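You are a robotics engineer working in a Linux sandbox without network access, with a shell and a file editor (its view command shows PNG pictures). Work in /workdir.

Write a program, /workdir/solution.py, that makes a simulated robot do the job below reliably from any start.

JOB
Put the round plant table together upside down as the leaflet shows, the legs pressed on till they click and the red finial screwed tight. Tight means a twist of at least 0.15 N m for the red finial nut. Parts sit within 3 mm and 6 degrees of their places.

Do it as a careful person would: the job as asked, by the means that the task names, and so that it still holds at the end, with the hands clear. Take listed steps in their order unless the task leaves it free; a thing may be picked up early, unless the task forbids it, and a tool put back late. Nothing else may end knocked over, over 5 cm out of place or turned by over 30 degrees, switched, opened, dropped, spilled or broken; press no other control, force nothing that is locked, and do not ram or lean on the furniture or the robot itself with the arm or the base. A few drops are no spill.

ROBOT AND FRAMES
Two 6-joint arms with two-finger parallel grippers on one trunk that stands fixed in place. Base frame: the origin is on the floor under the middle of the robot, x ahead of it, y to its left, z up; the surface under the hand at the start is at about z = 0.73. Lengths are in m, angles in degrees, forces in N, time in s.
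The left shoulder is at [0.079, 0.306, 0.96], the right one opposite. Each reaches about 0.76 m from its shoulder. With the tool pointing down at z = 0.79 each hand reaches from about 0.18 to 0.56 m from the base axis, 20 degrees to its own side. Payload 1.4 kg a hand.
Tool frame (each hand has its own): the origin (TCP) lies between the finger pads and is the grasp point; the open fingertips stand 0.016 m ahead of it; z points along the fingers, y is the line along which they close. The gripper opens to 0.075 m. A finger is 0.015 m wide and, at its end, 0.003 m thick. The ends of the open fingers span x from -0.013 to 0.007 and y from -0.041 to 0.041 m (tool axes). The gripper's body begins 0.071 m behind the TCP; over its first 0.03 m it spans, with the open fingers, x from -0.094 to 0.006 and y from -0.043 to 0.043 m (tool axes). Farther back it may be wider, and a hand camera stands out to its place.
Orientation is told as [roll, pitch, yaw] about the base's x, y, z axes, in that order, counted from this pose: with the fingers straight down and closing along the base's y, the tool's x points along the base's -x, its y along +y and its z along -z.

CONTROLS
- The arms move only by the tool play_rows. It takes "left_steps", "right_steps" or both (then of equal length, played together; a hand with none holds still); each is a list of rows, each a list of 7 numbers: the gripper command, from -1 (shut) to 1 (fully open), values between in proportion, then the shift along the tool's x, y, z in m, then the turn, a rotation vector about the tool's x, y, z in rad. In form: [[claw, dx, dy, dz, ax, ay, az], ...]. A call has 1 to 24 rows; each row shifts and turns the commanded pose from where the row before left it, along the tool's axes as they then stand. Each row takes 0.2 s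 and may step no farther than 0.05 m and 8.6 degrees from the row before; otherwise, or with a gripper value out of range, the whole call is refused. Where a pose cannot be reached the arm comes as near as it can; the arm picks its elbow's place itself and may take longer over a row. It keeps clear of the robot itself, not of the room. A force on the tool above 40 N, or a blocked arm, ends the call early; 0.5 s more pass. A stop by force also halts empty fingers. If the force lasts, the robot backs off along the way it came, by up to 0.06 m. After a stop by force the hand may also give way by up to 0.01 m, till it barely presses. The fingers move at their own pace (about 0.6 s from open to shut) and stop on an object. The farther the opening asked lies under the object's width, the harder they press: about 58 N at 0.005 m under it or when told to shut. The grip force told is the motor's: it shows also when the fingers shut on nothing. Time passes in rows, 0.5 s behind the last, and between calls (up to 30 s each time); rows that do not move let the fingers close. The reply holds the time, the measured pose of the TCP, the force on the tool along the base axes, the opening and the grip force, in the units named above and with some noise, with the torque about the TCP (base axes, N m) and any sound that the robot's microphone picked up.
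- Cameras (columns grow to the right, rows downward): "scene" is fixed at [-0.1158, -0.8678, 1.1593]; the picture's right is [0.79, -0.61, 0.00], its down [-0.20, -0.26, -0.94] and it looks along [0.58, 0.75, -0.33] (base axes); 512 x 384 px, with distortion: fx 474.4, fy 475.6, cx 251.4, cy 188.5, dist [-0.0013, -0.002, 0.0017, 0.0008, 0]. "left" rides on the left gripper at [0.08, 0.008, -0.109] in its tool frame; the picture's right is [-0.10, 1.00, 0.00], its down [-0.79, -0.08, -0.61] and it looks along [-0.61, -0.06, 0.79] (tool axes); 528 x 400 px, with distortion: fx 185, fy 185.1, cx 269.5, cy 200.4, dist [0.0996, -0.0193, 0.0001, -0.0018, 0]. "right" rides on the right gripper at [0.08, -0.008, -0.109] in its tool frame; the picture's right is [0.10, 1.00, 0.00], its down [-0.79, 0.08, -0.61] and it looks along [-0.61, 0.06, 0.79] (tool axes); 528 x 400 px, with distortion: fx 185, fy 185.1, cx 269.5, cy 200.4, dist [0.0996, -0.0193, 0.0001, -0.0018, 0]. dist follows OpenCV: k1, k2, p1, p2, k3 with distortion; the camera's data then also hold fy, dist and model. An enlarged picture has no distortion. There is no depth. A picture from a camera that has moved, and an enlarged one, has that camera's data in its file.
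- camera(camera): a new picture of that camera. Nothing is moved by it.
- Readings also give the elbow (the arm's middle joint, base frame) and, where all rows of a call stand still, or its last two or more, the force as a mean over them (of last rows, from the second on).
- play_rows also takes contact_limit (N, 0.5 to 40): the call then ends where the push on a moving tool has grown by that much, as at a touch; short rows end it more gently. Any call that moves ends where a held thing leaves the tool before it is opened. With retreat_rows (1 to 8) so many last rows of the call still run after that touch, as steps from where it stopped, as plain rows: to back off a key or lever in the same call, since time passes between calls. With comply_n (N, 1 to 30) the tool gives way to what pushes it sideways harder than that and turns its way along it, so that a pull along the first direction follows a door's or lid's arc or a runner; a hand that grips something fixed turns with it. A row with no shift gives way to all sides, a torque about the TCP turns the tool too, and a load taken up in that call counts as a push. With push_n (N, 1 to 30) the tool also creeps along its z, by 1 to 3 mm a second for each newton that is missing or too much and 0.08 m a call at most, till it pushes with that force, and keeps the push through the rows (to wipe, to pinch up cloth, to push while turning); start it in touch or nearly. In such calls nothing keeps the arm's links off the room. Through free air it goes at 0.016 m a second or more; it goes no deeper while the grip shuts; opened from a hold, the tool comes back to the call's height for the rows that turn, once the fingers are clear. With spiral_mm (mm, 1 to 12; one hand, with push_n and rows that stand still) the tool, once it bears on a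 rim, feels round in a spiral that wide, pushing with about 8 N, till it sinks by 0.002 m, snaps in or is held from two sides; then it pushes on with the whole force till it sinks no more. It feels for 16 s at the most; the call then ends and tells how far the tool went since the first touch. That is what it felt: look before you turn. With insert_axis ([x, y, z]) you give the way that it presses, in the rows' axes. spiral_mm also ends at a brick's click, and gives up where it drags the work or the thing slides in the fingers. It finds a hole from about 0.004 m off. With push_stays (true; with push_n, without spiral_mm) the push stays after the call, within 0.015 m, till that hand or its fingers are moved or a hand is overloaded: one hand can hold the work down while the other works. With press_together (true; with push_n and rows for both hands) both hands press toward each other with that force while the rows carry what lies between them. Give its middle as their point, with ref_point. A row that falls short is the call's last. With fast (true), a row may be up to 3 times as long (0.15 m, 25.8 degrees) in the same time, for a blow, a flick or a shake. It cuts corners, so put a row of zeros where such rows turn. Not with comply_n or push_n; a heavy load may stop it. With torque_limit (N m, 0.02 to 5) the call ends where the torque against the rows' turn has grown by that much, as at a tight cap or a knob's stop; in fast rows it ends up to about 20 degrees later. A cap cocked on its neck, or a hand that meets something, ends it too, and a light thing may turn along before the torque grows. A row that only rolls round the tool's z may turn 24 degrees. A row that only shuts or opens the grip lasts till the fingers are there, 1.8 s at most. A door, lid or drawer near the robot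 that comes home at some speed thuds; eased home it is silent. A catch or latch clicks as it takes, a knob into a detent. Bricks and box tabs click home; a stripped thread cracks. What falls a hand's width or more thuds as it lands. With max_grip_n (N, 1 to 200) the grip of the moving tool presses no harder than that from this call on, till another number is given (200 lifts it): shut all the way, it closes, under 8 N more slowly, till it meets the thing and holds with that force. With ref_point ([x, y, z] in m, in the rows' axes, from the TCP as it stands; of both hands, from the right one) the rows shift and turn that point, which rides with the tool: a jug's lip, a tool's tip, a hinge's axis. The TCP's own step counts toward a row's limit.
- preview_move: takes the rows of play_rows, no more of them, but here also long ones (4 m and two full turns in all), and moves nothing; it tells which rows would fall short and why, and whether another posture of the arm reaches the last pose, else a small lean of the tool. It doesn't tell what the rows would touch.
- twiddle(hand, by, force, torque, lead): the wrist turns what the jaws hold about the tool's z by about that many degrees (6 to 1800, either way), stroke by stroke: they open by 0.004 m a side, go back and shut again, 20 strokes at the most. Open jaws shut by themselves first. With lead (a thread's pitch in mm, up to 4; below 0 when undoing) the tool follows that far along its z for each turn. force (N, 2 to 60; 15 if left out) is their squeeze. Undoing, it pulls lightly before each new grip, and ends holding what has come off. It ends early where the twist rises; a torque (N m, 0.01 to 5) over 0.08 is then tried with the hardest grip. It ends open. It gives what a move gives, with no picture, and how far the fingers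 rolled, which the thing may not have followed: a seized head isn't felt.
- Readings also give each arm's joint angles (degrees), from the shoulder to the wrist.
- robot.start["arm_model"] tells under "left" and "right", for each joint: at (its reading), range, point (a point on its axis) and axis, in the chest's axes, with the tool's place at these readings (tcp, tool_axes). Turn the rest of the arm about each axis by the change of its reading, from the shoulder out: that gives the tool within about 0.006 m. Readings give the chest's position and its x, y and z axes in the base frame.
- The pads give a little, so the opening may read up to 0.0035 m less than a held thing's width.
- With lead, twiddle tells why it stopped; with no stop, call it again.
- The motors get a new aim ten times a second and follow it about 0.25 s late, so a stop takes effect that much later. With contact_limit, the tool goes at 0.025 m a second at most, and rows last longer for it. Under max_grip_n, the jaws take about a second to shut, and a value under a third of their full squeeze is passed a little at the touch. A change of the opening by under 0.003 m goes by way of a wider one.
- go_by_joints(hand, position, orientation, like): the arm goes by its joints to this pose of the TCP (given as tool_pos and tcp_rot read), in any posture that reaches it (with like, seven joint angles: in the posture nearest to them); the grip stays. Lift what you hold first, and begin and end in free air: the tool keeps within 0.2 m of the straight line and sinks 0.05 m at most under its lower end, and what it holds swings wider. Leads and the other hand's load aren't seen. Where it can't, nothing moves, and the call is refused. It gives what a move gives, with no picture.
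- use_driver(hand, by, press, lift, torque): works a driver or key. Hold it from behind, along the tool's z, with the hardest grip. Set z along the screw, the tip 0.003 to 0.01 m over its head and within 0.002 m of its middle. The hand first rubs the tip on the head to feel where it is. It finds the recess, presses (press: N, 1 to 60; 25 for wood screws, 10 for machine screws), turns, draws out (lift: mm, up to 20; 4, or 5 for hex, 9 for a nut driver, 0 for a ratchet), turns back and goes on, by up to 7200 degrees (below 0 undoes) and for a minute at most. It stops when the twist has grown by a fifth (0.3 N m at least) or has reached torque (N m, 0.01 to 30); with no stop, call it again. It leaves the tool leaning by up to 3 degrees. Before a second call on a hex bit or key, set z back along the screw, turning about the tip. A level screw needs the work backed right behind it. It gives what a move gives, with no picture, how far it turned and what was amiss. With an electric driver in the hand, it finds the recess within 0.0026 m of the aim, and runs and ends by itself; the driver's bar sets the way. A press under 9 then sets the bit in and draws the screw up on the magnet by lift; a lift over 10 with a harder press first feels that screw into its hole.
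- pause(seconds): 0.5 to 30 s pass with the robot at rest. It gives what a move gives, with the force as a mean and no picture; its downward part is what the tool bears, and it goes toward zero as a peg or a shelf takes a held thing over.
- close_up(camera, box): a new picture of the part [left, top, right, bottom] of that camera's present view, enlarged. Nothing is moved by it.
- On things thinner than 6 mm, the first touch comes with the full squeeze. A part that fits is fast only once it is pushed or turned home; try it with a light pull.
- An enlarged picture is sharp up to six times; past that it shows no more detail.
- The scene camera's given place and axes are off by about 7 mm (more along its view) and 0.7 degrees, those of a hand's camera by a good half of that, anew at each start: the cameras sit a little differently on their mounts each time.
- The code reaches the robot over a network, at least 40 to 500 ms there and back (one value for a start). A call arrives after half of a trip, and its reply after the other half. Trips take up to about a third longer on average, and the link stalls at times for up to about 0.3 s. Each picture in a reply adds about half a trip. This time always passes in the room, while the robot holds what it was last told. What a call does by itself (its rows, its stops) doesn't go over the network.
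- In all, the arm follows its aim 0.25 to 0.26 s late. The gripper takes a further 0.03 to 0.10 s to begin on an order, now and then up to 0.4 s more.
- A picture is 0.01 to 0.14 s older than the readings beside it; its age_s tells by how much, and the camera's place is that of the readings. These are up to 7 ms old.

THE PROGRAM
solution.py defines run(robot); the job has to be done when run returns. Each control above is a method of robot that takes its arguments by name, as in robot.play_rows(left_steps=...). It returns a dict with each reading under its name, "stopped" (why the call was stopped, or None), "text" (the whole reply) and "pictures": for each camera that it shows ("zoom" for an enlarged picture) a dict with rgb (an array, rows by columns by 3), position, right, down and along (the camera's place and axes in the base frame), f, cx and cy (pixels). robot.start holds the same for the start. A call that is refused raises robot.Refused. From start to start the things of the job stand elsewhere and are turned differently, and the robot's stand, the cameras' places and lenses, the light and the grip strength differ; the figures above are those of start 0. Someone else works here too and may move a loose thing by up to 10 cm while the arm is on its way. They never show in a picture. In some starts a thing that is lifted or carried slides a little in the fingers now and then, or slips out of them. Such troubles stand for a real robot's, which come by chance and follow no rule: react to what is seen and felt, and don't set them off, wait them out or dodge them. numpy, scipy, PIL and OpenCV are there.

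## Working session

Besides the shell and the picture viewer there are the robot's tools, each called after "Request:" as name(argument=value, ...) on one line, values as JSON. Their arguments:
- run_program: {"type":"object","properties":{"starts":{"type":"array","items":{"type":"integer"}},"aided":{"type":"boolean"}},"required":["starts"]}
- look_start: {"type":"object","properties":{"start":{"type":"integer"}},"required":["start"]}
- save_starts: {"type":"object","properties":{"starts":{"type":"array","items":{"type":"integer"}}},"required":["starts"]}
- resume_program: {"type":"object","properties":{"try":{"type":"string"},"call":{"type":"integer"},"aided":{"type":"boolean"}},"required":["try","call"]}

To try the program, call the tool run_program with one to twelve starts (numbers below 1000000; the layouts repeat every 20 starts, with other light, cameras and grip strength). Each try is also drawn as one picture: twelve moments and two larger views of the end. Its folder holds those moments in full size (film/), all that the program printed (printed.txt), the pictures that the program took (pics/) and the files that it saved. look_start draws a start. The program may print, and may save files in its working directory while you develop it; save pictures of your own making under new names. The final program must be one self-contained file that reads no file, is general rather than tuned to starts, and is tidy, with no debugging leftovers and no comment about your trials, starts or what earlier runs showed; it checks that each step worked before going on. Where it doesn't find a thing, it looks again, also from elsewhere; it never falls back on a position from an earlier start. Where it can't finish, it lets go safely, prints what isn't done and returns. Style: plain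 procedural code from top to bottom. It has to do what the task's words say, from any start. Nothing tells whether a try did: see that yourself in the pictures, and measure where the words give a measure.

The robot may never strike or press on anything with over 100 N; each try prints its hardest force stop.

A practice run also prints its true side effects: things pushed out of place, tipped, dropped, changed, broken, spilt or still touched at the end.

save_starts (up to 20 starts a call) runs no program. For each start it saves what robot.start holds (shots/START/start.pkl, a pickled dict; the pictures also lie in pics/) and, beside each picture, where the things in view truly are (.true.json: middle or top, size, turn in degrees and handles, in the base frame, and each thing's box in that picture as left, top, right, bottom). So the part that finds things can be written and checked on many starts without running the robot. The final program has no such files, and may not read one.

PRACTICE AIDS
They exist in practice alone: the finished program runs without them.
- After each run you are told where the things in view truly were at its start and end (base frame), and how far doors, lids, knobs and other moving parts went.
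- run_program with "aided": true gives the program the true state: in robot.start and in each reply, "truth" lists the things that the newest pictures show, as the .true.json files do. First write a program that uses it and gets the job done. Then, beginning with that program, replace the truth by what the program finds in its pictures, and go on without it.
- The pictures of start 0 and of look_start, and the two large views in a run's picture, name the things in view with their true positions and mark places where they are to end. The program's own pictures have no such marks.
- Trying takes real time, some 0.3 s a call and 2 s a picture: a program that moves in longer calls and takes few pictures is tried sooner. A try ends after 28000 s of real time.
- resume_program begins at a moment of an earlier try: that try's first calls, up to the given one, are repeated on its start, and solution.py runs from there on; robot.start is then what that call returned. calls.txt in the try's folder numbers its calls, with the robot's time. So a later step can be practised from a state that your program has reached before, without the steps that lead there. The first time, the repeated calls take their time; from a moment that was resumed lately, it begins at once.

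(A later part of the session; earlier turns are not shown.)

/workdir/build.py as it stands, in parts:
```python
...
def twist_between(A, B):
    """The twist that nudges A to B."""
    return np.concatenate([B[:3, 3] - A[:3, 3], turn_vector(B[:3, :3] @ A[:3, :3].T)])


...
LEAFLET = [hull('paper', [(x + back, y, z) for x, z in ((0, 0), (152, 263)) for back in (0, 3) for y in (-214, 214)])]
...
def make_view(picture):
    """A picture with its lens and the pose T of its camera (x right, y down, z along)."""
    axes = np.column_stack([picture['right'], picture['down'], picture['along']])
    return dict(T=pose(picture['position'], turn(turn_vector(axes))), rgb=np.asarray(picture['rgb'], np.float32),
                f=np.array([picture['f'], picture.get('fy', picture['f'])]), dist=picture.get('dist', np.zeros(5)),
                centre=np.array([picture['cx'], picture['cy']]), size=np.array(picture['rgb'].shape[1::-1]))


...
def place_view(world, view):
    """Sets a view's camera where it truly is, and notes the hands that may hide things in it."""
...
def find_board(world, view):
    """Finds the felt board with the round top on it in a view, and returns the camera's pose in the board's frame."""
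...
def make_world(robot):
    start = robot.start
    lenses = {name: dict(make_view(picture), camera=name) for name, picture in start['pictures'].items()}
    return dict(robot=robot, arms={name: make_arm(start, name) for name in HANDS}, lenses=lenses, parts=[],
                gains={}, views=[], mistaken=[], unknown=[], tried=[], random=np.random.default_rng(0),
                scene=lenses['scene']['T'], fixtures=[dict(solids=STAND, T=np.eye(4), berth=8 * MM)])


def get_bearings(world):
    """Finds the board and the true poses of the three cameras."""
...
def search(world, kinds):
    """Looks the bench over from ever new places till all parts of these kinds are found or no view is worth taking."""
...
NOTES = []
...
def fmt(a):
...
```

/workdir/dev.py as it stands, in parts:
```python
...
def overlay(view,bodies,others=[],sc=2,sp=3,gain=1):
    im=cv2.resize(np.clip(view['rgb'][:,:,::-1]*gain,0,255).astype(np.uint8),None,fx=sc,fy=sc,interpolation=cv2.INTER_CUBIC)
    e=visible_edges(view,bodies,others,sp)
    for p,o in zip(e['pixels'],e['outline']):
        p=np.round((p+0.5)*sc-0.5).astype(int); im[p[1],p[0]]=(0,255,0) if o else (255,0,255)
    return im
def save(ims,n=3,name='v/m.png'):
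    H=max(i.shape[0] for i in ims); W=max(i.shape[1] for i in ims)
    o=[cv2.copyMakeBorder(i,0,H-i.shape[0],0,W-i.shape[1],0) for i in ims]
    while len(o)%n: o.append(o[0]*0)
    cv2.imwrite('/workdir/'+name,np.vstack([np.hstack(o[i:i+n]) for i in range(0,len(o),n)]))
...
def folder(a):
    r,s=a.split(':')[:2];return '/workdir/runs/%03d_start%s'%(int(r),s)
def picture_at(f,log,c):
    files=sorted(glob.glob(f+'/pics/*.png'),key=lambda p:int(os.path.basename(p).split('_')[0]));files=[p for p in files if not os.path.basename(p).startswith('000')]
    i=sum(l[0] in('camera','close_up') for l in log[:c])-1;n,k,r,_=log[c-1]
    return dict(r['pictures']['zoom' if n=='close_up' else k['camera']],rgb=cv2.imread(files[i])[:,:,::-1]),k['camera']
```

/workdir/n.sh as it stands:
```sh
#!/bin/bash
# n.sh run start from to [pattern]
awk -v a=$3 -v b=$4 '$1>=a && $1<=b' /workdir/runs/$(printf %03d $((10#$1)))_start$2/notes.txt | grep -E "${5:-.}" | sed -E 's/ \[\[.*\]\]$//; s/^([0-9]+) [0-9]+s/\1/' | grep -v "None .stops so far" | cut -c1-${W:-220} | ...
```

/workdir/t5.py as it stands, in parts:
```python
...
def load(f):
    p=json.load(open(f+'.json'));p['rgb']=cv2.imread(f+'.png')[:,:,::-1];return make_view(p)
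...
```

View /workdir/v/m.png

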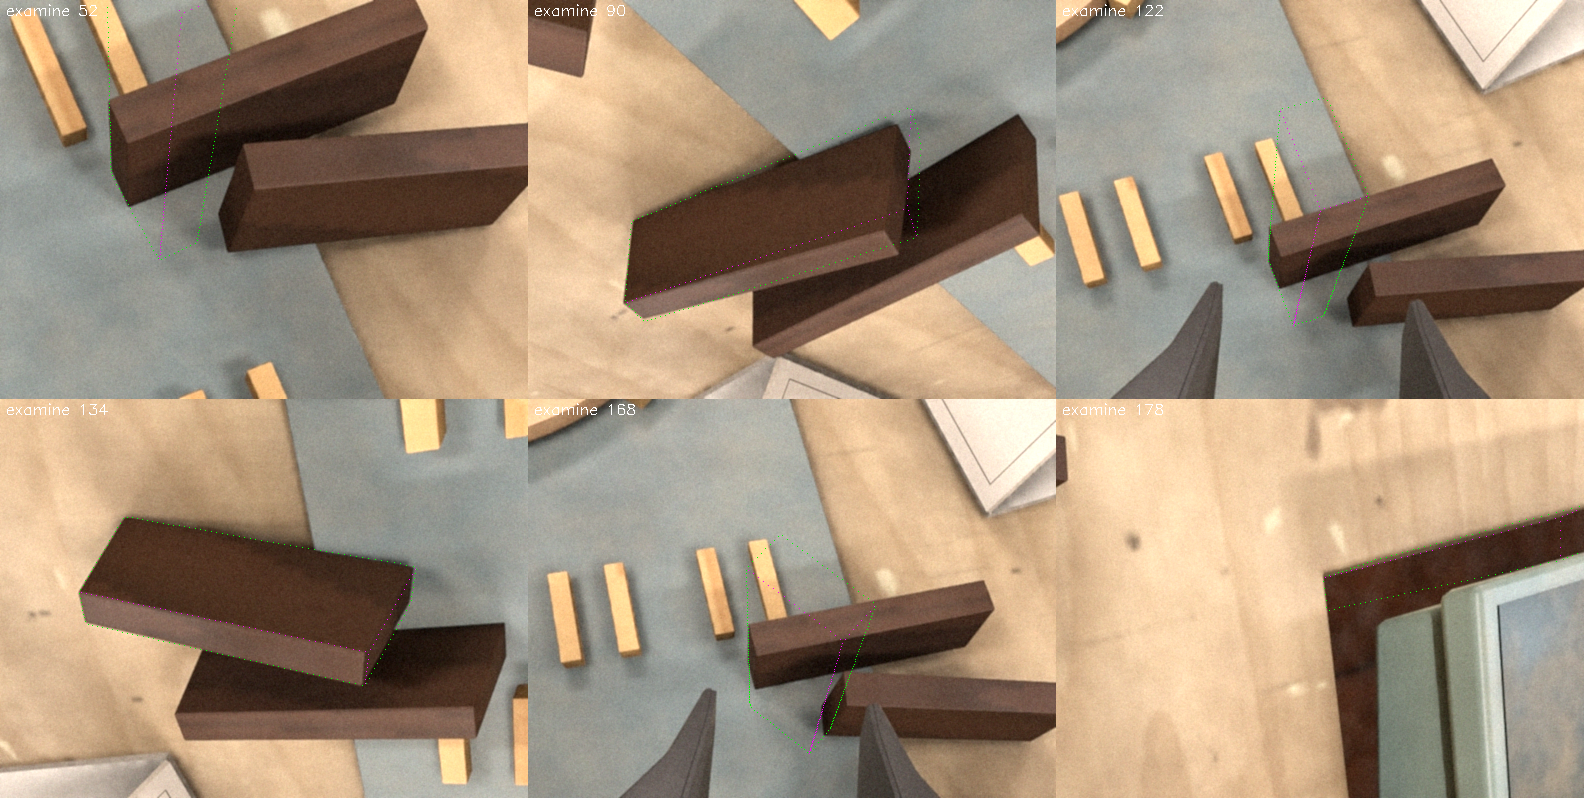

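```bash
cd /workdir; cat src/f_find.py; W=185 H=24 ./n.sh 033 228 0 52 "rail"
```

```text
# -------------------------------------------------------------------------------------------- finding the loose parts

# Each material's colours lie on a line from its darkest to its brightest shade. An end of it is given as the logs of
# brightness, of red over green and of green over blue, where the table's top has TOP_COLOUR; last comes the scatter.
TONES = dict(bench=((4.2, 0.225, 0.235), (5.5, 0.145, 0.155), 0.018), felt=((3.8, 0.03, 0.02), (5.3, 0, 0), 0.025),
             hand=((2.6, 0.125, 0.07), (5.6, 0.06, 0), 0.03), pine=((3.8, 0.3, 0.46), (5.4, 0.185, 0.225), 0.027),
             beech=((4.3, 0.31, 0.31), (5.4, 0.2, 0.17), 0.02), cherry=((4.0, 0.52, 0.46), (5.3, 0.34, 0.23), 0.038),
             walnut=((3.0, 0.45, 0.36), (4.85, 0.175, 0.05), 0.037), red=((3.1, 0.98, 0.39), (4.9, 0.66, 0.14), 0.07))
TOP_COLOUR = np.array([209, 167, 135])

AREA = np.array([(-0.25, -0.54), (0.39, 0.58)])
LOOSE = spread((6 * MM, 6 * MM, 3 * MM), (7 * DEG, 7 * DEG, 10 * DEG))


def colour_balance(world, view):
    """The gains that take out a camera's brightness and colour cast, learnt when it first sees the table's top."""
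    if view['camera'] not in world['gains']:
        rings = ring(np.array([[0.03], [0.07], [0.1]]), 0.016, np.arange(0, 360, 12) * DEG)
        points = apply(world['top']['T'], rings.reshape(-1, 3))
        points = points[in_sight(view, points, scenery(world))]
        if len(points) < 30:
            return world['gains'].get('scene', np.ones(3))
        world['gains'][view['camera']] = TOP_COLOUR / np.median(sample(view, project(view, points)[None])[0], axis=0)
    return world['gains'][view['camera']]


def material_maps(world, view):
    """For each material, a map from -1 to 1 of whether a pixel shows it; 0 where the robot or the leaflet is."""
    if 'maps' not in view:
        logs = np.log(cv2.GaussianBlur(view['rgb'], (0, 0), 0.7) * np.float32(colour_balance(world, view)) + 8)
        level, likely = logs.mean(-1), {}
        for name, (dark, bright, scatter) in TONES.items():
            nearest = level.clip(dark[0], bright[0])
            a, b = (logs[..., k - 1] - logs[..., k] - dark[k] - (nearest - dark[0]) / (bright[0] - dark[0])
                    * (bright[k] - dark[k]) for k in (1, 2))
            variance = scatter ** 2 + 1.5 * np.exp(-2 * level)
            squares = ((a + b) ** 2 / 6 + (a - b) ** 2) / variance + ((level - nearest) / 0.1) ** 2
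            likely[name] = (1 + squares / 8) ** -5 / variance
        pixels = np.stack(np.meshgrid(*[np.arange(1.5, size, 4) for size in view['size']]), -1)
        eye, rays = view['T'][:3, 3], pixel_rays(view, pixels)
        clear = cast(view['hands'] + world['fixtures'], eye, rays.reshape(-1, 3))[3].reshape(pixels.shape[:2]) < 0
        lands = eye + rays * ((eye[2] - BENCH_Z - 0.02) / np.maximum(-rays[..., 2:], 0.01))
        lands = apply(inverse(world['board']['T']), lands)[..., :2]
        beyond = np.any((lands < AREA[0]) | (lands > AREA[1]), -1)
        clear, beyond = (cv2.resize(np.float32(mask), level.shape[::-1]) for mask in (clear, beyond))
        view['maps'] = {name: (2 * likely[name] / (sum(likely.values()) + 0.3) - 1) * clear
                        for name in set(MATERIALS.values())}
        # The floor has the colour of walnut: patches that lie mostly beyond the work area tell nothing.
        _, patches = cv2.connectedComponents(np.uint8(view['maps']['walnut'] > 0))
        floor = np.bincount(patches.ravel(), beyond.ravel()) > 0.5 * np.bincount(patches.ravel())
        view['maps']['walnut'][floor[patches] & (patches > 0)] = 0
    return view['maps']


def unexplained(world, view, material, bodies):
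    """A view's map of a material, blank where these bodies account for it or may hide it."""
    shown = material_maps(world, view)[material].copy()
    for body in bodies:
        alike = MATERIALS.get(body['kind'], 'beech') == material
        if alike or body is not world['top']:
            outline = cv2.convexHull(project(view, points_of(body)).clip(-999, 1999).round().astype(np.int32))
            covered = cv2.dilate(cv2.fillConvexPoly(np.zeros(shown.shape, np.uint8), outline, 1), np.ones((3, 3)))
            shown[(covered > 0) & ((shown < 0) | alike)] = 0
    return shown


def read_map(view, shown, pixels):
    columns, rows = np.moveaxis(pixels.round().clip(0, view['size'] - 1).astype(int), -1, 0)
    return shown[rows, columns] * in_frame(view, pixels)


def ground_under(world, points):
    """The points, set down on the bench, the board or the table's top."""
    local = apply(inverse(world['board']['T']), points)[..., :2]
    heights = BENCH_Z + BOARD_HEIGHT * np.all(np.abs(local) < (0.15, 0.4), -1) + 16 * MM * (length(local) < 0.115)
    return points * [1, 1, 0] + heights[..., None] * Z


def bench_grid(world, spacing):
    """Points on the board and on the bench round it."""
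    grid = np.meshgrid(np.arange(*AREA[:, 0], spacing), np.arange(*AREA[:, 1], spacing), [0])
    return ground_under(world, apply(world['board']['T'], np.stack(grid, -1).reshape(-1, 3)))


def shown_area(view, T, kind):
    """About how large a part looks from a camera, in square metres, for one pose or many."""
    size = np.ptp(POINTS[kind], axis=0)
    way = unit(np.einsum('...ji,...j->...i', T[..., :3, :3], T[..., :3, 3] - view['T'][:3, 3]))
    if kind in ROUND:
        way = np.stack([length(way[..., :2]), 0 * way[..., 1], 0.8 * way[..., 2]], -1)
    return np.abs(way) @ (size.prod() / size)


def colour_gain(views, maps, kind, poses, count=40):
    """For each pose of a part, how much of its colour it would explain in the views, less where it is not shown."""
    few = POINTS[kind][np.random.default_rng(0).permutation(len(POINTS[kind]))[:count]]
    points = spread_out(poses, MIDDLES[kind] + (0.75 if kind in SMALL else 0.92) * (few - MIDDLES[kind]))
    return sum(np.maximum(read_map(view, shown, project(view, points)).mean(1), -0.5) * shown_area(view, poses, kind)
               * np.minimum(resolution(view, poses[:, :3, 3]), 1.0) for view, shown in zip(views, maps))


def propose_poses(views, maps, grid, kind, stance):
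    """Poses in which a part, resting on the grid in this stance, would cover its own colour in the views."""
    up, raised = stance
    flat = shifted(resting_pose(kind, up, 0), raised * MM * Z)
    count = 1 if kind in ROUND and up[2] else int(length(apply(flat, POINTS[kind])[:, :2]).max() / 0.0025)
    yaws = np.arange(count * (2 if kind == 'leg' and not up[2] else 1)) * np.pi / count
    middles = grid + apply(flat, MIDDLES[kind])
    shown = [read_map(view, cv2.dilate(shown, np.ones((3, 3))), project(view, middles))
             for view, shown in zip(views, maps)]
    spots = grid[np.sum(shown, 0) > 0.3]
    poses = np.tile(np.array([pose(rotation=turn(yaw * Z)) @ flat for yaw in yaws]), (len(spots), 1, 1))
    poses[:, :3, 3] += np.repeat(spots, len(yaws), 0)
    for probes, kept in ((8, 8000), (40, 1200), (120, 1200)):
        gain = colour_gain(views, maps, kind, poses, probes)
        poses = poses[np.argsort(-gain)[:min(kept, np.sum(gain > 0))]]
    return poses


def hole_support(views, part, others):
    """Above zero where the holes that should show in this pose stand out from the wood, below zero where they don't."""
    total, rings = 0.0, ring(np.array([[0.35], [0.55], [0.75], [1.5]]), 0.0, np.arange(12) * 30 * DEG)
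    for view, solid in itertools.product(views, part['solids']):
        if solid['paint'] == PAINT['hole']:
            points, eye = apply(part['T'], solid['middle'] + solid['radii'][1] * rings), view['T'][:3, 3]
            pixels = project(view, points)
            depth, _, paint, _ = cast([part] + others + view['hands'], eye, unit(points[1] - eye))
            if np.all((paint == PAINT['hole']) & (depth > length(points[1] - eye) - MM) & in_frame(view, pixels)):
                levels = np.log(sample(view, pixels).mean(-1).clip(0) + 5)
                inside, around = levels[:-1].mean(0), levels[-1]
                contrast = np.sqrt(np.minimum((inside - around) ** 2, (inside - np.median(around)) ** 2).mean())
                width = length(pixels[-1] - pixels[-1].mean(0)).min()
                total += np.clip((contrast - 0.11) / 0.06, -1, 1) * np.clip((width - 1.5) / 3, 0, 1)
    return total


def may_be_twin(world, part):
    """Whether a part is one of the stretchers, and both are still loose."""
    return part['kind'] in TWINS and not any(other['kind'] in TWINS for other in landmarks(world))


def stud_support(world, view, part, others):
    """Above zero where brass gleams at a stretcher's middle just if it should in this pose, else below zero."""
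    spot = apply(part['T'], 12.5 * MM * Z)
    if not may_be_twin(world, part) or not in_sight(view, spot[None], others)[0]:
        return 0.0
    disc = spot + ring(np.sqrt(np.arange(2, 64, 4))[:, None] * MM, 0.0, np.arange(24) * 15 * DEG) @ view['T'][:3, :3].T
    colours = sample(view, project(view, disc)).clip(0, 255)
    brass = (np.log(colours * colour_balance(world, view) + 8) @ [-1, 2, -1] > 0.2) | (colours.min(-1) > 225)
    due = 1 if part['kind'] == 'lower' and part['T'][:3, 2] @ unit(view['T'][:3, 3] - spot) > -0.3 else -1
    return due * np.clip(brass.mean() / 0.04 - 1, -1, 1) * np.clip(resolution(view, spot) - 0.5, 0, 1)


def lap_conflict(view, part, others):
    """From 0 to 1, how plainly a stretcher's near face shows the steps of a lap where there is none, or lacks them."""
    facing = unit(apply(inverse(part['T']), view['T'][:3, 3]))[2]
    strips = np.stack(np.meshgrid(np.arange(-20, 21), [-9, -8, -7, -6, 6, 7, 8, 9], [12 * (facing > 0)]), -1)
    strips = apply(part['T'], strips[:, :, 0] * MM)
    if part['kind'] not in TWINS or abs(facing) < 0.3 or not in_sight(view, strips.reshape(-1, 3), others).all():
        return 0.0
    levels = np.log(sample(view, project(view, strips)).mean(-1).clip(0) + 8)
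    steps = (levels[:, 3:] - levels[:, :-3]).reshape(2, 4, -1).mean(1)
    stepped = np.interp(np.sqrt(max(np.max(steps[0] * steps[1]), 0)), (0.1, 0.3), (0, 1))
    due = (part['kind'] == 'lower') == (facing > 0)
    return abs(stepped - due) * np.clip(resolution(view, middle_of(part)) - 0.5, 0, 1)


def judge(world, views, part, others):
    """Marks a fitted part: how much of it is in sight, whether its colour fills it, and ends at its outline."""
    material, middle = MATERIALS[part['kind']], middle_of(part)
    inner, filled, spilt = middle + 0.85 * (points_of(part) - middle), [[0]], [[0]]
    for view in views:
        pixels = project(view, inner[in_sight(view, inner, others)])
        filled.append(read_map(view, material_maps(world, view)[material], pixels))
        edges = visible_edges(view, [part], others + view['hands'], 4)
        shown = unexplained(world, view, material, [body for body in others if body.get('kind') in POINTS])
        own = np.isin(edges['paint'], [solid['paint'] for solid in part['solids']]) @ [1, -1]
        beside = edges['pixels'] + own[:, None] * edges['normals'] * (2 + 2 * resolution(view, middle))
        spilt.append(read_map(view, shown, beside[own != 0]) > 0.3)
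    part.update(seen=max(map(len, filled)) / len(inner), colour=np.concatenate(filled).mean(),
                spill=np.concatenate(spilt).mean(), holes=hole_support(views, part, others),
                marks=sum(stud_support(world, view, part, others) - lap_conflict(view, part, others) for view in views))
    part['merit'] = (part['share'] + 0.3 * (part['creases'] + part['colour']) - part['spill'] + 0.25 * part['holes']
                     + 0.4 * part['marks'] + 0.04 * is_flat(part) + 0.04 * (material == 'cherry') * part['T'][2, 2])
    coloured = part['colour'] > 0 or material == 'beech' and part['share'] > 0.72 and part['count'] > 60
    part['good'] = part['share'] - part['spill'] > 0.55 and part['count'] > 6 and coloured and part['seen'] > 0.35
    return part


def fit_part(world, views, part, information, reach, others):
    """A copy of the part with its pose fitted to the views, from within reach (m) of where it is thought to be."""
    centre = pose(MIDDLES[part['kind']])
    views = [view for view in views if in_frame(view, project(view, points_of(part))).any()]
    steps = search_steps(reach / MM * max([resolution(view, middle_of(part)) for view in views], default=0))
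    fit = fit_pose(views, [part], others, part['T'] @ centre, information, steps[:1] + steps)
    return judge(world, views, {**fit, **make_body(part['kind'], fit['T'] @ inverse(centre))}, others)


def settled(part, others):
    """The pose in which a part comes to rest on what is under it, if its middle stays over the same spot."""
    middle, R, skin = middle_of(part), part['T'][:3, :3], SKINS[part['kind']] - MIDDLES[part['kind']]
    half = int(length(skin).max() / MM) + 2
    eye, steps = middle + 5 * Z, np.arange(-half, half + 1) * MM
    rays = unit(np.stack(np.meshgrid(steps, steps, [-5], indexing='ij'), -1).reshape(-1, 3))
    under = [dict(body, solids=[solid for solid in body['solids'] if solid['paint'] != PAINT['dowel']])
             for body in others if body.get('kind') in ('board', 'top')
             or body.get('kind') in KIT and middle_of(body)[2] < middle[2] - 6 * MM]
    ground = np.maximum(eye[2] + cast(under, eye, rays)[0] * rays[:, 2], BENCH_Z).reshape(len(steps), -1)
    # Close to a step in the ground, either height may be the right one.
    low, high = cv2.erode(ground / MM, np.ones((5, 5))), cv2.dilate(ground / MM, np.ones((3, 3)))
    height = middle[2] / MM
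    for limit in np.array([12, 12, 12, 8, 6, 4, 2, 1]) * DEG:
        points = skin @ R.T / MM
        cells = tuple((points[:, :2].round().astype(int) + half).T)
        needed = np.clip(height + points[:, 2] - 0.3, low[cells], high[cells]) - points[:, 2]
        near = np.argsort(-needed - limit * length(points[:, :2]))[:400]
        rates = np.column_stack([np.ones(len(near)), points[near, 1], -points[near, 0]])
        height, *tilt = linprog([1, 0, 0], -rates, -needed[near], bounds=[(None, None)] + [(-limit, limit)] * 2).x
        R = turn([*tilt, 0]) @ R
        if length(tilt) < 0.3 * DEG:
            break
    return pose((*middle[:2], height * MM), R) @ pose(-MIDDLES[part['kind']])


def is_flat(part):
    return np.abs(part['T'][2, :3]).max() > np.cos(2.5 * DEG)


def freedom(part):
    """How well the pose of a resting part is known from a rough guess; one that leans has more play than a flat one."""
    tilt = (1 if is_flat(part) else 7 if part['kind'] in ROUND else 3) * DEG
    return spread((6 * MM, 6 * MM, MM), (tilt, tilt, 10 * DEG))


def fit_resting(world, views, part, information, others):
    """Fits a part as it is guessed, and again after letting it come to rest; the first fit has to be plainly better."""
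    first = fit_part(world, views, part, information, 0.007, others)
    rested = dict(first, T=settled(first, others))
    first['merit'] -= np.interp(abs(middle_of(rested) - middle_of(first))[2], (MM, 4 * MM), (0.02, 0.12))
    return max(first, fit_part(world, views, rested, freedom(rested), 0.004, others), key=lambda fit: fit['merit'])


def missing_kinds(world):
    return [kind for kind, count in KIT.items() if sum(part['kind'] == kind for part in world['parts']) < count]


def leaning(leg):
    """Copies of a leg that lean on its peg to all sides."""
    return [dict(leg, T=pose(leg['T'][:3, 3], turn(lean))) for lean in ring(13 * DEG, 0.0, np.arange(8) * 45 * DEG)]


def find_parts(world, views):
    """Adds those missing parts that the views show, the plainest first."""
    for at in LEG_PEGS:
        guess = make_body('leg', world['board']['T'] @ pose(np.array([*at, 9]) * MM))
        if 'leg' in missing_kinds(world) and distances(resting_parts(world), middle_of(guess)) > 0.013:
            fit = fit_part(world, views, guess, spread(2 * MM, DEG), 0.004, scenery(world))
            if not fit['good']:
                fit = max((fit_part(world, views, leg, spread(2 * MM, 5 * DEG), 0.007, scenery(world))
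                           for leg in leaning(guess)), key=lambda fit: fit['merit'])
            note('peg', *[fit[k] for k in ('good', 'share', 'count', 'colour', 'spill', 'seen')])  # DEV
            world['parts'] += [dict(fit, measured=True)] * int(fit['good'])
    for material in sorted({MATERIALS[kind] for kind in missing_kinds(world)}):
        maps = [unexplained(world, view, material, resting_parts(world) + [world['top']]) for view in views]
        groups = [dict(kind=kind, poses=propose_poses(views, maps, bench_grid(world, 5 * MM), kind, stance))
                  for kind in missing_kinds(world) if MATERIALS[kind] == material for stance in STANCES[kind]]
        for _ in range(20):
            for group in groups:
                group['gain'] = colour_gain(views, maps, group['kind'], group['poses'])
                group['middles'] = spread_out(group['poses'], MIDDLES[group['kind']][None])[:, 0]
            groups = [group for group in groups if group['kind'] in missing_kinds(world)
                      and np.any(group['gain'] > 0.07 * np.sort(np.ptp(POINTS[group['kind']], axis=0))[1:].prod())]
            if not groups:
                break
            first = max(groups, key=lambda group: group['gain'].max())
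            spot, fits = first['middles'][first['gain'].argmax()], []
            for group in groups:
                gain = group['gain'] * (length(group['middles'] - spot) < 0.02) / first['gain'].max()
                if gain.max() > 0.7:
                    guess = make_body(group['kind'], group['poses'][gain.argmax()])
                    fits.append(fit_resting(world, views, guess, freedom(guess), scenery(world)))
                    group['poses'] = group['poses'][length(group['middles'] - spot) > 0.012]
            best = max(fits, key=lambda fit: fit['good'] + fit['merit'])
            refuted = any(other['kind'] == best['kind'] and length(middle_of(other) - middle_of(best)) < 0.01
                          for other in world['mistaken'])
            note('find', best['kind'], best['T'], *[best[k] for k in ('good', 'share', 'count', 'colour', 'spill', 'seen', 'holes')])  # DEV
            if best['good'] and not refuted:
                world['parts'].append(best)
                maps = [unexplained(world, view, material, resting_parts(world) + [world['top']]) for view in views]


def find_leaflet(world, views):
    """Notes the leaflet on its easel as an obstacle; if it is not seen, the arms keep off the board's far side."""
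    fits = []
    for y, x in itertools.product((0, -0.06, 0.06, -0.13, 0.13), (0.22, 0.18, 0.27)):
        T = world['board']['T'] @ pose((x, y, 0))
        fits.append(fit_pose(views, [dict(solids=LEAFLET, T=T)], scenery(world), T,
                             spread((0.03, 0.03, 0.001), (0.002, 0.002, 6 * DEG)), [24, 12, 6, 3]))
        if fits[-1]['share'] > 0.75:
            break
    best = max(fits, key=lambda fit: fit['share'])
    note('leaflet', inverse(world['board']['T']) @ best['T'], best['share'], len(fits))  # DEV
    T = best['T'] if best['share'] > 0.4 else world['board']['T'] @ pose(0.19 * X)
    world['fixtures'].append(dict(solids=EASEL, T=T, berth=2 * MM))


def sight_quality(eyes, points):
    """From 0 to 1, how well a hand's camera tells what lies at the points: near and from above is best."""
    rays = points - eyes
    return np.clip(0.3 / length(rays), 0, 1) ** 2 * np.clip(0.3 - unit(rays)[..., 2], 0, 1)


def vantage(world, arm, points, worth):
    """The posture in which the arm's camera sees the points best, and its worth: worth(qualities) rates a view."""
    postures = world['random'].uniform((-90, -35, -50, 65, -45, -90), (90, 65, 55, 135, 45, 90), (3000, 6)) * DEG
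    postures[:, 3] -= postures[:, 1] + postures[:, 2]
    postures = postures[room_in_joints(postures) > 3 * DEG]
    postures = postures[hand_pose(arm, postures)[:, 2, 3] > BENCH_Z + (0.2 if 'leg' in missing_kinds(world) else 0.1)]
    cameras = hand_pose(arm, postures) @ arm['mount']
    right, down, along = np.moveaxis(spread_out(inverse(cameras), points), -1, 0)
    past_fingers = down < np.clip(np.abs(right) - 0.4 * along, -0.2 * along, 0.2 * along)
    framed = (np.abs(right) < along) & (down > -0.8 * along) & past_fingers
    qualities = framed * (along > 0.1) * sight_quality(cameras[:, None, :3, 3], points)
    nearness = 1 - 0.25 * length((postures - arm['angles']) * LEVERS)
    best = np.argsort(-worth(qualities) * nearness)[:150]
    best = best[clearance(arm, postures[best], carried_points(arm, IDLE_OPENING), obstacles(world, arm)) > 0.025][:12]
    for k in best:
        rays = points - cameras[k, :3, 3]
        depths = cast(without(obstacles(world, arm), *world['unknown']), cameras[k, :3, 3], unit(rays))[0]
        qualities[k] *= depths > length(rays) - 0.03
    offers = [(worth(qualities[k]) * nearness[k], postures[k]) for k in best]
    return max(offers, key=lambda offer: offer[0], default=(0, None))
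6 find rail <543.7 -348.7 739.3 yaw 171.9 tilt 0.1> True 0.848 9.33 0.555 0 0.819 0
6 find rail <324.8 -401.3 738.9 yaw 90.0 tilt 0.1> True 0.842 8.42 0.219 0 1 0
7 examine rail <543.7 -348.7 739.3 yaw 171.9 tilt 0.1> -> rail <527.4 -335.1 736.3 yaw -1.6 tilt 1.0> True 0.735 68.4 0.537 0 1 0 [0.0782 0.0782 0.269 0.948 0.853 0.0227 0.131 0.748 0.7
9 examine rail <324.8 -401.3 738.9 yaw 90.0 tilt 0.1> -> rail <320.2 -401.8 739.9 yaw 88.8 tilt 4.8> True 0.847 124 0.812 0.0282 1 0 [1.02 1.02 1.04 1.06 1.05 0.199 0.67 0.223 0.277 1.0
9 search [rail leg lower upper nut foot]
11 search [rail leg lower upper nut foot]
13 search [rail leg lower upper nut foot]
15 search [rail leg lower upper nut foot]
17 forget rail <320.2 -401.8 739.9 yaw 88.8 tilt 4.8> True
20 find rail <379.6 -410.5 743.6 yaw 91.3 tilt 71.3> True 0.796 74 0.139 0.0455 0.983 0
20 find rail <614.5 -472.7 734.7 yaw 121.1 tilt 10.1> True 0.682 31.4 0.00192 0 0.983 0
20 find rail <347.6 -408.1 745.8 yaw 94.3 tilt 0.9> False 0.548 33.4 -0.699 0.0115 0.706 0
20 find rail <347.6 -408.1 745.8 yaw 94.3 tilt 0.9> False 0.548 33.4 -0.699 0.0115 0.706 0
20 find rail <390.2 -417.9 745.1 yaw -0.5 tilt 90.0> False 0.703 12.7 -0.273 0.0833 0.153 0
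20 find rail <347.9 -385.9 743.8 yaw 98.7 tilt 3.3> False 0.503 30.7 -0.777 0.0339 0.559 0
20 find rail <389.8 -425.8 745.5 yaw 1.6 tilt 90.1> False 0.674 11.5 -0.411 0.0333 0.153 0
20 find rail <383.4 -362.4 745.8 yaw 6.7 tilt 90.4> False 0.774 5.42 -0.16 0.0435 0.316 0
20 find rail <388.2 -393.7 745.3 yaw 1.8 tilt 89.8> False 0.834 9.17 -0.0484 0.125 0.209 0
20 find rail <341.4 -404.5 742.6 yaw 93.2 tilt 88.9> False 0.704 47.9 0.594 0.0417 0.0847 0
20 find rail <340.8 -399.7 743.4 yaw 93.9 tilt 90.0> False 0.712 39.9 0.33 0.0588 0.249 -0.0193
20 find rail <341.3 -389.9 750.1 yaw 92.1 tilt 90.3> False 0.596 35.8 -0.0559 0.0645 0.181 0
20 find rail <338.8 -433.1 745.4 yaw 87.3 tilt 90.6> True 0.583 39.1 0.0346 0 0.362 -0.0993
25 examine rail <379.6 -410.5 743.6 yaw 91.3 tilt 71.3> -> rail <387.5 -402.5 739.8 yaw 93.9 tilt 0.7> True 0.884 136 0.957 0 1 0 [0.628 0.628 0.554 1.23 1.23 0.0999 0.776 0.147 0.0919 
28 examine rail <614.5 -472.7 734.7 yaw 121.1 tilt 10.1> -> rail <617.9 -478.7 734.5 yaw 126.2 tilt 12.7> True 0.923 108 0.764 0 1 0 [1.18 0.517]
```

```bash
cd /workdir; W=150 H=50 ./n.sh 033 228 0 19 "locate|leaflet|mount|board|bear|scene" | awk '!(/locate/ && c[$1 $3]++>=3)'; sed -n '/^def get_bearings/,$p' src/e_look.py; grep -n -B1 -A4 "^LEAFLET\|^EASEL" src/b_shapes.py; grep -h "leaflet" runs/02[3-9]*/notes.txt runs/03*/notes.txt | awk '{print $4,$5,$8,$11,$12}' | sort -k4 -n | head -12
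```

```text
2 mount left [3.9 0.1 -8.4|-0.21 0.28 0.28] 0.919
3 mount left [0.1 0.1 -0.0|0.02 0.18 0.02] 0.92
3 locate left [0.1 -6.7 2.7|1.16 1.93 0.73] 0.783 211 2.56
3 mount right [2.3 0.8 -3.2|0.03 -0.06 0.11] 0.924
4 mount right [-0.1 0.3 0.5|0.09 -0.03 0.25] 0.922
4 locate right [-5.2 1.4 5.0|0.55 -0.94 -0.75] 0.308 173 2.57
4 locate right [-11.1 5.1 9.5|-1.96 -0.19 3.30] 0.377 210 2.57
4 locate right [-8.2 5.5 10.1|-1.90 0.28 2.91] 0.373 208 2.57
4 locate left [-0.3 -0.3 3.1|1.23 1.88 0.74] 0.783 211 2.56
4 leaflet <143.6 -59.1 -0.1 yaw -6.8 tilt 0.0> 0.725 15
7 locate right [-15.9 6.2 3.6|2.21 -2.83 -1.08] 0.402 113 2.57
7 locate right [-21.0 0.3 -2.5|-0.70 -4.69 5.08] 0.649 199 2.57
7 locate right [4.6 2.8 6.5|-1.57 5.84 -1.83] 0.256 80 2.57
8 locate left [0.4 0.2 0.5|0.02 0.06 -0.06] 0.914 112 0.663
9 locate right [17.4 1.2 1.9|-1.02 7.35 5.29] 0.683 261 2.57
9 locate right [5.3 -3.8 -11.6|-1.45 3.79 5.17] 0.65 200 2.57
9 locate right [16.7 1.4 3.5|-0.78 6.02 -0.39] 0.394 124 2.57
11 locate right [-3.0 -3.1 8.3|0.87 -0.22 1.45] 0.355 143 2.7
11 locate right [1.6 0.1 2.2|-0.46 0.40 0.46] 0.366 140 2.7
def get_bearings(world):
    """Finds the board and the true poses of the three cameras."""
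    for attempt, name in enumerate(('scene', 'scene') + HANDS):
        first = look(world, name) if attempt else place_view(world, dict(world['lenses'][name]))
        camera = find_board(world, first)
        if camera is not None:
            break
    else:
        raise Setback('the parts board is not to be seen')
    board = level_pose(first['T'] @ inverse(camera), BENCH_Z)
    set_board(world, board)
    offsets, fingers = [], np.array([(7, -60, -40), (7, 60, -40), (10, 0, 20)]) * MM
    for arm in world['arms'].values():
        fit_mount(arm, place_view(world, dict(world['lenses'][arm['name']])))
        if hasattr(world['robot'], 'camera'):  # DEV
            fit_mount(arm, look(world, arm['name'], apply(hand_pose(arm), fingers)))
        kept = dict(errors=arm['errors'].copy(), doubt=arm['doubt'].copy())
        if locate_hand(world, arm, [place_view(world, dict(world['lenses'][arm['name']]))]):
            offsets.append(twist_between(hand_pose(arm), arm['read'])[:3] * [1, 1, 0])
        arm.update(kept)
    set_board(world, shifted(board, np.mean(offsets or [0], 0)))
    if first['camera'] == 'scene':
        world['scene'] = world['board']['T'] @ camera
    views = [place_view(world, dict(lens)) for lens in world['lenses'].values()]
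    views = [view for view in views
             if view['camera'] == 'scene' or locate_hand(world, world['arms'][view['camera']], [view])]
    for view in views:
        colour_balance(world, view)
    find_leaflet(world, views)
    world['views'] = views
35-
36:LEAFLET = [hull('paper', [(x + back, y, z) for x, z in ((0, 0), (152, 263)) for back in (0, 3) for y in (-214, 214)])]
37:EASEL = [hull('paper', [(x, y, z) for x, z in ((0, 0), (152, 263), (165, 263), (165, 0)) for y in (-214, 214)])]
38-STAND = [box('hand', (-100, 162), (-430, 430), (782, 850))] + [
39-    lathe('hand', [(50, 850), (64, 930), (64, 1000)], (60, y)) for y in (-300, 300)]
40-
41-
<226.7 31.6 -5.9 0.624 15
<143.6 -59.1 -6.8 0.725 15
<264.3 -147.4 16.0 0.769 12
<232.4 17.7 -3.2 0.781 1
<232.4 18.2 -3.4 0.786 1
<185.0 53.7 -0.7 0.787 2
<225.4 67.0 2.9 0.802 3
<226.9 12.1 9.9 0.803 1
<190.2 37.5 -2.9 0.815 1
<234.8 -57.4 -2.3 0.821 4
<221.8 18.0 10.2 0.826 7
<229.9 17.9 -0.2 0.827 1
```

```bash
cd /workdir; export OMP_NUM_THREADS=1; python3 - <<'E'
import glob,re,collections
D=collections.defaultdict(list)
for f in sorted(glob.glob('runs/02[0-9]*/notes.txt')+glob.glob('runs/03*/notes.txt')):
    m=re.search(r'leaflet <(\S+) (\S+) \S+ yaw (\S+) tilt \S+> (\S+)',open(f).read())
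    if m: D[int(re.search(r'start(\d+)',f)[1])%20].append('%.0f,%.0f,%.0f:%.2f'%tuple(map(float,m.groups())))
for k in sorted(D): print(k,' '.join(D[k]))
E
python3 - <<'E'
from dev import *
f=folder('033:228');st,log=pickle.load(open(f+'/log.pkl','rb'))
w=make_world(types.SimpleNamespace(start=st));get_bearings(w)
print([n for n in NOTES if 'leaflet' in n],fmt(w['board']['T']))
save([overlay(v,[dict(solids=LEAFLET,T=w['fixtures'][1]['T']),w['board'],w['top']],v['hands'],sc=1.5,sp=3) for v in w['views']],2)
E
```

```text
0 192,43,-4:0.84 195,49,-3:0.89 190,38,-3:0.81 191,44,-4:0.85
1 238,-53,-2:0.88 238,-53,-2:0.84 235,-57,-2:0.82 239,-52,-2:0.85
2 236,1,5:0.87 236,2,5:0.89 235,1,6:0.90 235,1,6:0.88
3 230,19,-0:0.87 230,20,-0:0.88 230,18,-0:0.83 230,18,-0:0.83 229,18,-0:0.88 230,19,-0:0.88
4 208,-4,3:0.89 207,-5,3:0.87 207,-3,3:0.90 207,-5,3:0.88
5 237,80,8:0.87 238,80,8:0.90 238,79,8:0.87 238,80,8:0.88
6 233,88,-0:0.88 233,88,-0:0.87 233,87,-0:0.87 233,89,-0:0.88
7 213,-58,-2:0.85 214,-58,-2:0.84 213,-59,-1:0.88 214,-58,-2:0.86
8 200,29,7:0.88 200,29,7:0.88 200,28,7:0.90 144,-59,-7:0.72
9 231,19,-4:0.84 232,18,-3:0.78 232,18,-3:0.79 231,18,-3:0.86 231,19,-4:0.85
10 221,-3,2:0.87 222,-2,1:0.88 223,-2,1:0.86 222,-4,2:0.87
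11 222,-68,-2:0.91 223,-65,-2:0.84 221,-68,-2:0.90 223,-67,-3:0.90
12 225,71,2:0.90 225,67,3:0.80 225,71,2:0.90 225,71,2:0.90 226,69,2:0.91
13 230,-3,-0:0.86 230,-4,-0:0.89 230,-5,-0:0.89 230,-4,-0:0.89
14 232,-48,-3:0.83 232,-40,-4:0.87 237,-34,-4:0.89 232,-47,-3:0.88
15 236,-56,15:0.85 235,-57,16:0.83 264,-147,16:0.77
16 183,57,-1:0.79 185,57,-1:0.87 185,54,-1:0.79
17 224,18,10:0.80 227,12,10:0.80 223,17,11:0.85 222,17,10:0.84 222,18,10:0.83
18 227,32,-6:0.62 225,22,-4:0.86 224,23,-4:0.85 225,22,-4:0.85 225,22,-4:0.86
19 238,-64,10:0.84 238,-64,10:0.85 240,-63,9:0.88Traceback (most recent call last):
  File "<stdin>", line 3, in <module>
  File "/workdir/build.py", line 1036, in get_bearings
    first = look(world, name) if attempt else place_view(world, dict(world['lenses'][name]))
            ~~~~^^^^^^^^^^^^^
  File "/workdir/build.py", line 906, in look
    picture = world['robot'].camera(camera=camera)['pictures'][camera]
              ^^^^^^^^^^^^^^^^^^^^^
AttributeError: 'types.SimpleNamespace' object has no attribute 'camera'
```

View /workdir/v/m.png

```text
The path /workdir/v/m.png does not exist. Please provide a valid path.
```

```bash
cd /workdir; export OMP_NUM_THREADS=1; cat > t64.py <<'E'
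from dev import *
f=folder('033:228');st,log=pickle.load(open(f+'/log.pkl','rb'))
w=make_world(types.SimpleNamespace(start=st));ims=[]
import build
orig=fit_camera
def fit_camera(*a,**k):
    r=orig(*a,**k);print('  fit',fmt(a[0]['board']['T']),'%.2f %.0f'%(r['share'],r['count']),fmt(twist_between(a[2],r['T'])));return r
import dev;dev.fit_camera=fit_camera
for v in (place_view(w,dict(w['lenses']['scene'])),place_view(w,dict(make_view(picture_at(f,log,1)[0]),camera='scene'))):
    cam=find_board(w,v)
    if cam is not None: v['T']=w['board']['T']@cam
    ims.append(overlay(v,[w['board'],w['top']],v['hands'],sc=2,sp=3))
save(ims,2)
E
python3 t64.py
```

```text
  fit <600.0 100.0 730.0 yaw 63.0 tilt 0.0> 0.37 153 [-32.0 -12.6 32.7|-3.12 4.16 3.65]
  fit <600.0 100.0 730.0 yaw -117.0 tilt 0.0> 0.34 153 [-24.0 -20.6 3.2|-4.14 3.89 4.15]
  fit <630.0 -550.0 730.0 yaw 21.0 tilt 0.0> 0.43 168 [22.4 -7.5 16.7|-0.75 1.12 -0.23]
  fit <630.0 -550.0 730.0 yaw -159.0 tilt 0.0> 0.45 173 [18.0 9.0 4.8|-1.06 0.81 -0.40]
  fit <620.0 -550.0 730.0 yaw 24.0 tilt 0.0> 0.39 148 [42.1 -20.4 23.9|0.13 0.48 -0.70]
  fit <620.0 -550.0 730.0 yaw -156.0 tilt 0.0> 0.40 159 [-6.1 2.2 -4.8|-0.48 -0.32 -0.07]
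  fit <630.0 -550.0 730.0 yaw 21.0 tilt 0.0> 0.43 165 [18.5 8.0 15.9|-0.88 1.07 -0.38]
  fit <630.0 -550.0 730.0 yaw -159.0 tilt 0.0> 0.44 161 [6.9 -25.3 13.9|-0.31 0.35 -0.11]
  fit <590.0 100.0 730.0 yaw 63.0 tilt 0.0> 0.35 135 [-85.6 42.5 -9.6|-3.80 1.79 3.18]
  fit <590.0 100.0 730.0 yaw -117.0 tilt 0.0> 0.33 143 [-41.1 38.6 38.5|-2.17 2.69 2.13]
  fit <620.0 -550.0 730.0 yaw 24.0 tilt 0.0> 0.38 147 [46.1 -11.5 20.7|0.01 0.49 -0.85]
  fit <620.0 -550.0 730.0 yaw -156.0 tilt 0.0> 0.40 158 [13.5 -5.2 2.8|0.20 -0.62 -0.54]
```

View /workdir/v/m.png

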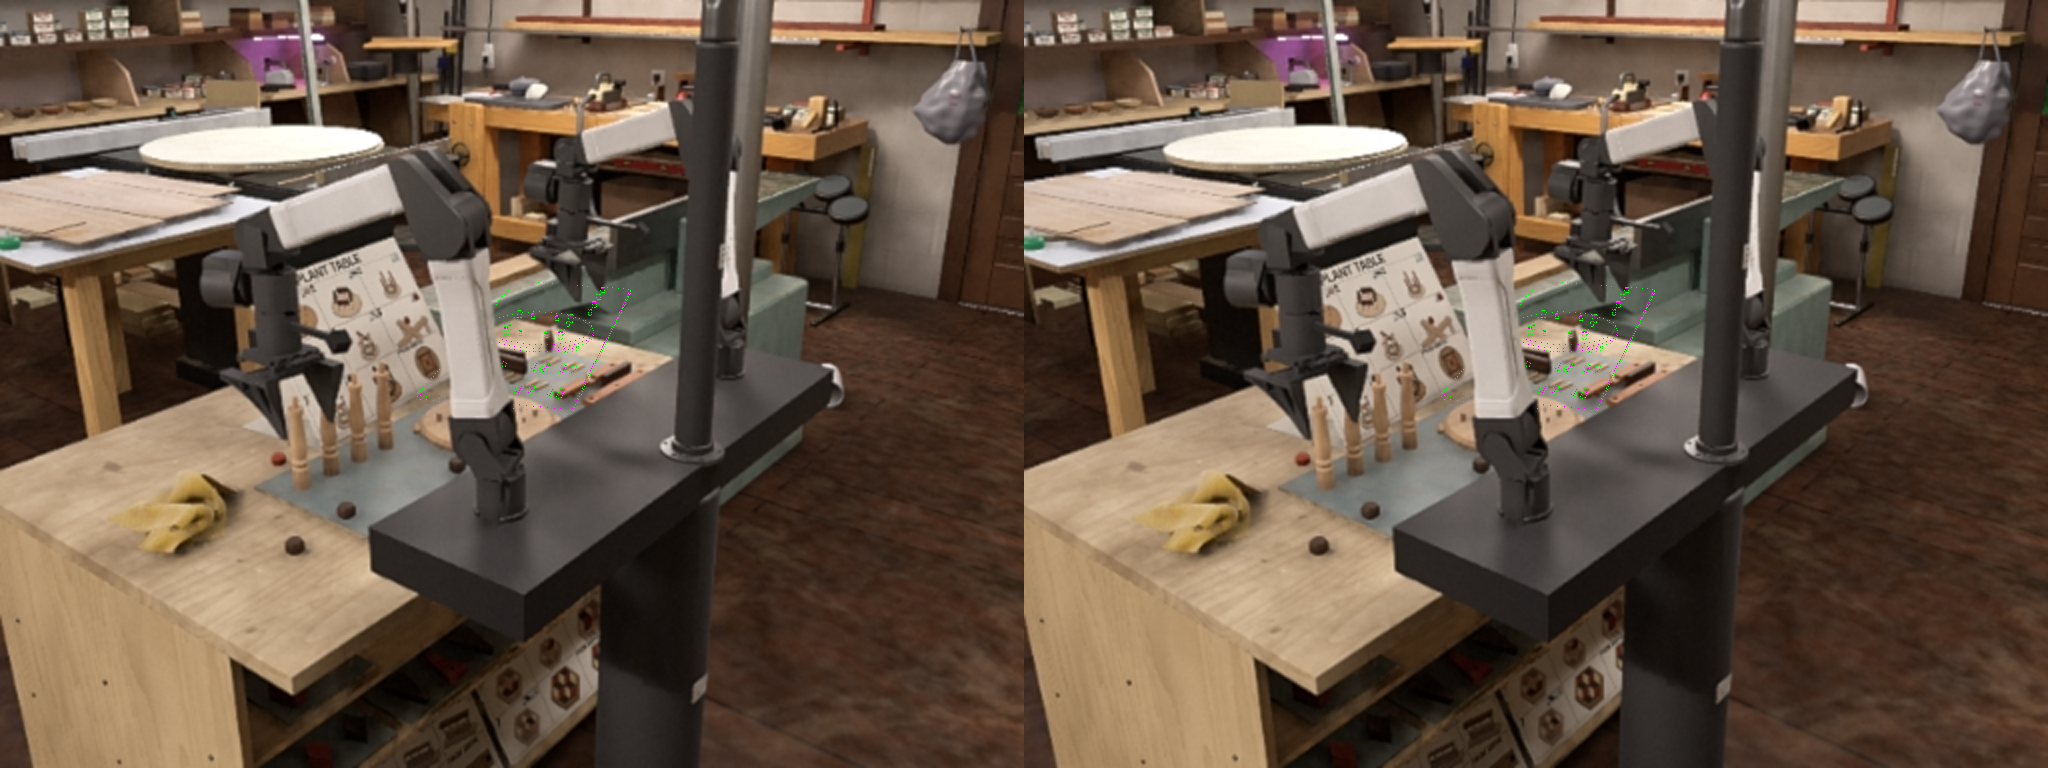

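```bash
cd /workdir; ls shots | sort -n | tr '\n' ' '; for f in runs/02*/notes.txt runs/03*/notes.txt; do head -1 $f | grep -v "^0 " | grep mount | sed "s|^|$f |" | cut -c1-60; done
```

```text
0 1 2 3 4 5 6 7 8 9 10 11 12 13 14 15 16 17 18 19 runs/023_start98/notes.txt 2 0s mount left [1.5 -1.7 -2.4|-0
runs/033_start228/notes.txt 2 0s mount left [3.9 0.1 -8.4|-0
```

Request:
save_starts(starts=[1000,1001,1002,1003,1004,1005,1006,1007,1008,1009,1010,1011,1012,1013,1014,1015,1016,1017,1018,1019])

```text
shots/1000: start.pkl, pics/000_scene.true.json, pics/000_right.true.json, pics/000_left.true.json
shots/1001: start.pkl, pics/000_scene.true.json, pics/000_right.true.json, pics/000_left.true.json
shots/1002: start.pkl, pics/000_scene.true.json, pics/000_right.true.json, pics/000_left.true.json
shots/1003: start.pkl, pics/000_scene.true.json, pics/000_right.true.json, pics/000_left.true.json
shots/1004: start.pkl, pics/000_scene.true.json, pics/000_right.true.json, pics/000_left.true.json
shots/1005: start.pkl, pics/000_scene.true.json, pics/000_right.true.json, pics/000_left.true.json
shots/1006: start.pkl, pics/000_scene.true.json, pics/000_right.true.json, pics/000_left.true.json
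shots/1007: start.pkl, pics/000_scene.true.json, pics/000_right.true.json, pics/000_left.true.json
shots/1008: start.pkl, pics/000_scene.true.json, pics/000_right.true.json, pics/000_left.true.json
shots/1009: start.pkl, pics/000_scene.true.json, pics/000_right.true.json, pics/000_left.true.json
shots/1010: start.pkl, pics/000_scene.true.json, pics/000_right.true.json, pics/000_left.true.json
shots/1011: start.pkl, pics/000_scene.true.json, pics/000_right.true.json, pics/000_left.true.json
shots/1012: start.pkl, pics/000_scene.true.json, pics/000_right.true.json, pics/000_left.true.json
shots/1013: start.pkl, pics/000_scene.true.json, pics/000_right.true.json, pics/000_left.true.json
shots/1014: start.pkl, pics/000_scene.true.json, pics/000_right.true.json, pics/000_left.true.json
shots/1015: start.pkl, pics/000_scene.true.json, pics/000_right.true.json, pics/000_left.true.json
shots/1016: start.pkl, pics/000_scene.true.json, pics/000_right.true.json, pics/000_left.true.json
shots/1017: start.pkl, pics/000_scene.true.json, pics/000_right.true.json, pics/000_left.true.json
shots/1018: start.pkl, pics/000_scene.true.json, pics/000_right.true.json, pics/000_left.true.json
shots/1019: start.pkl, pics/000_scene.true.json, pics/000_right.true.json, pics/000_left.true.json
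```

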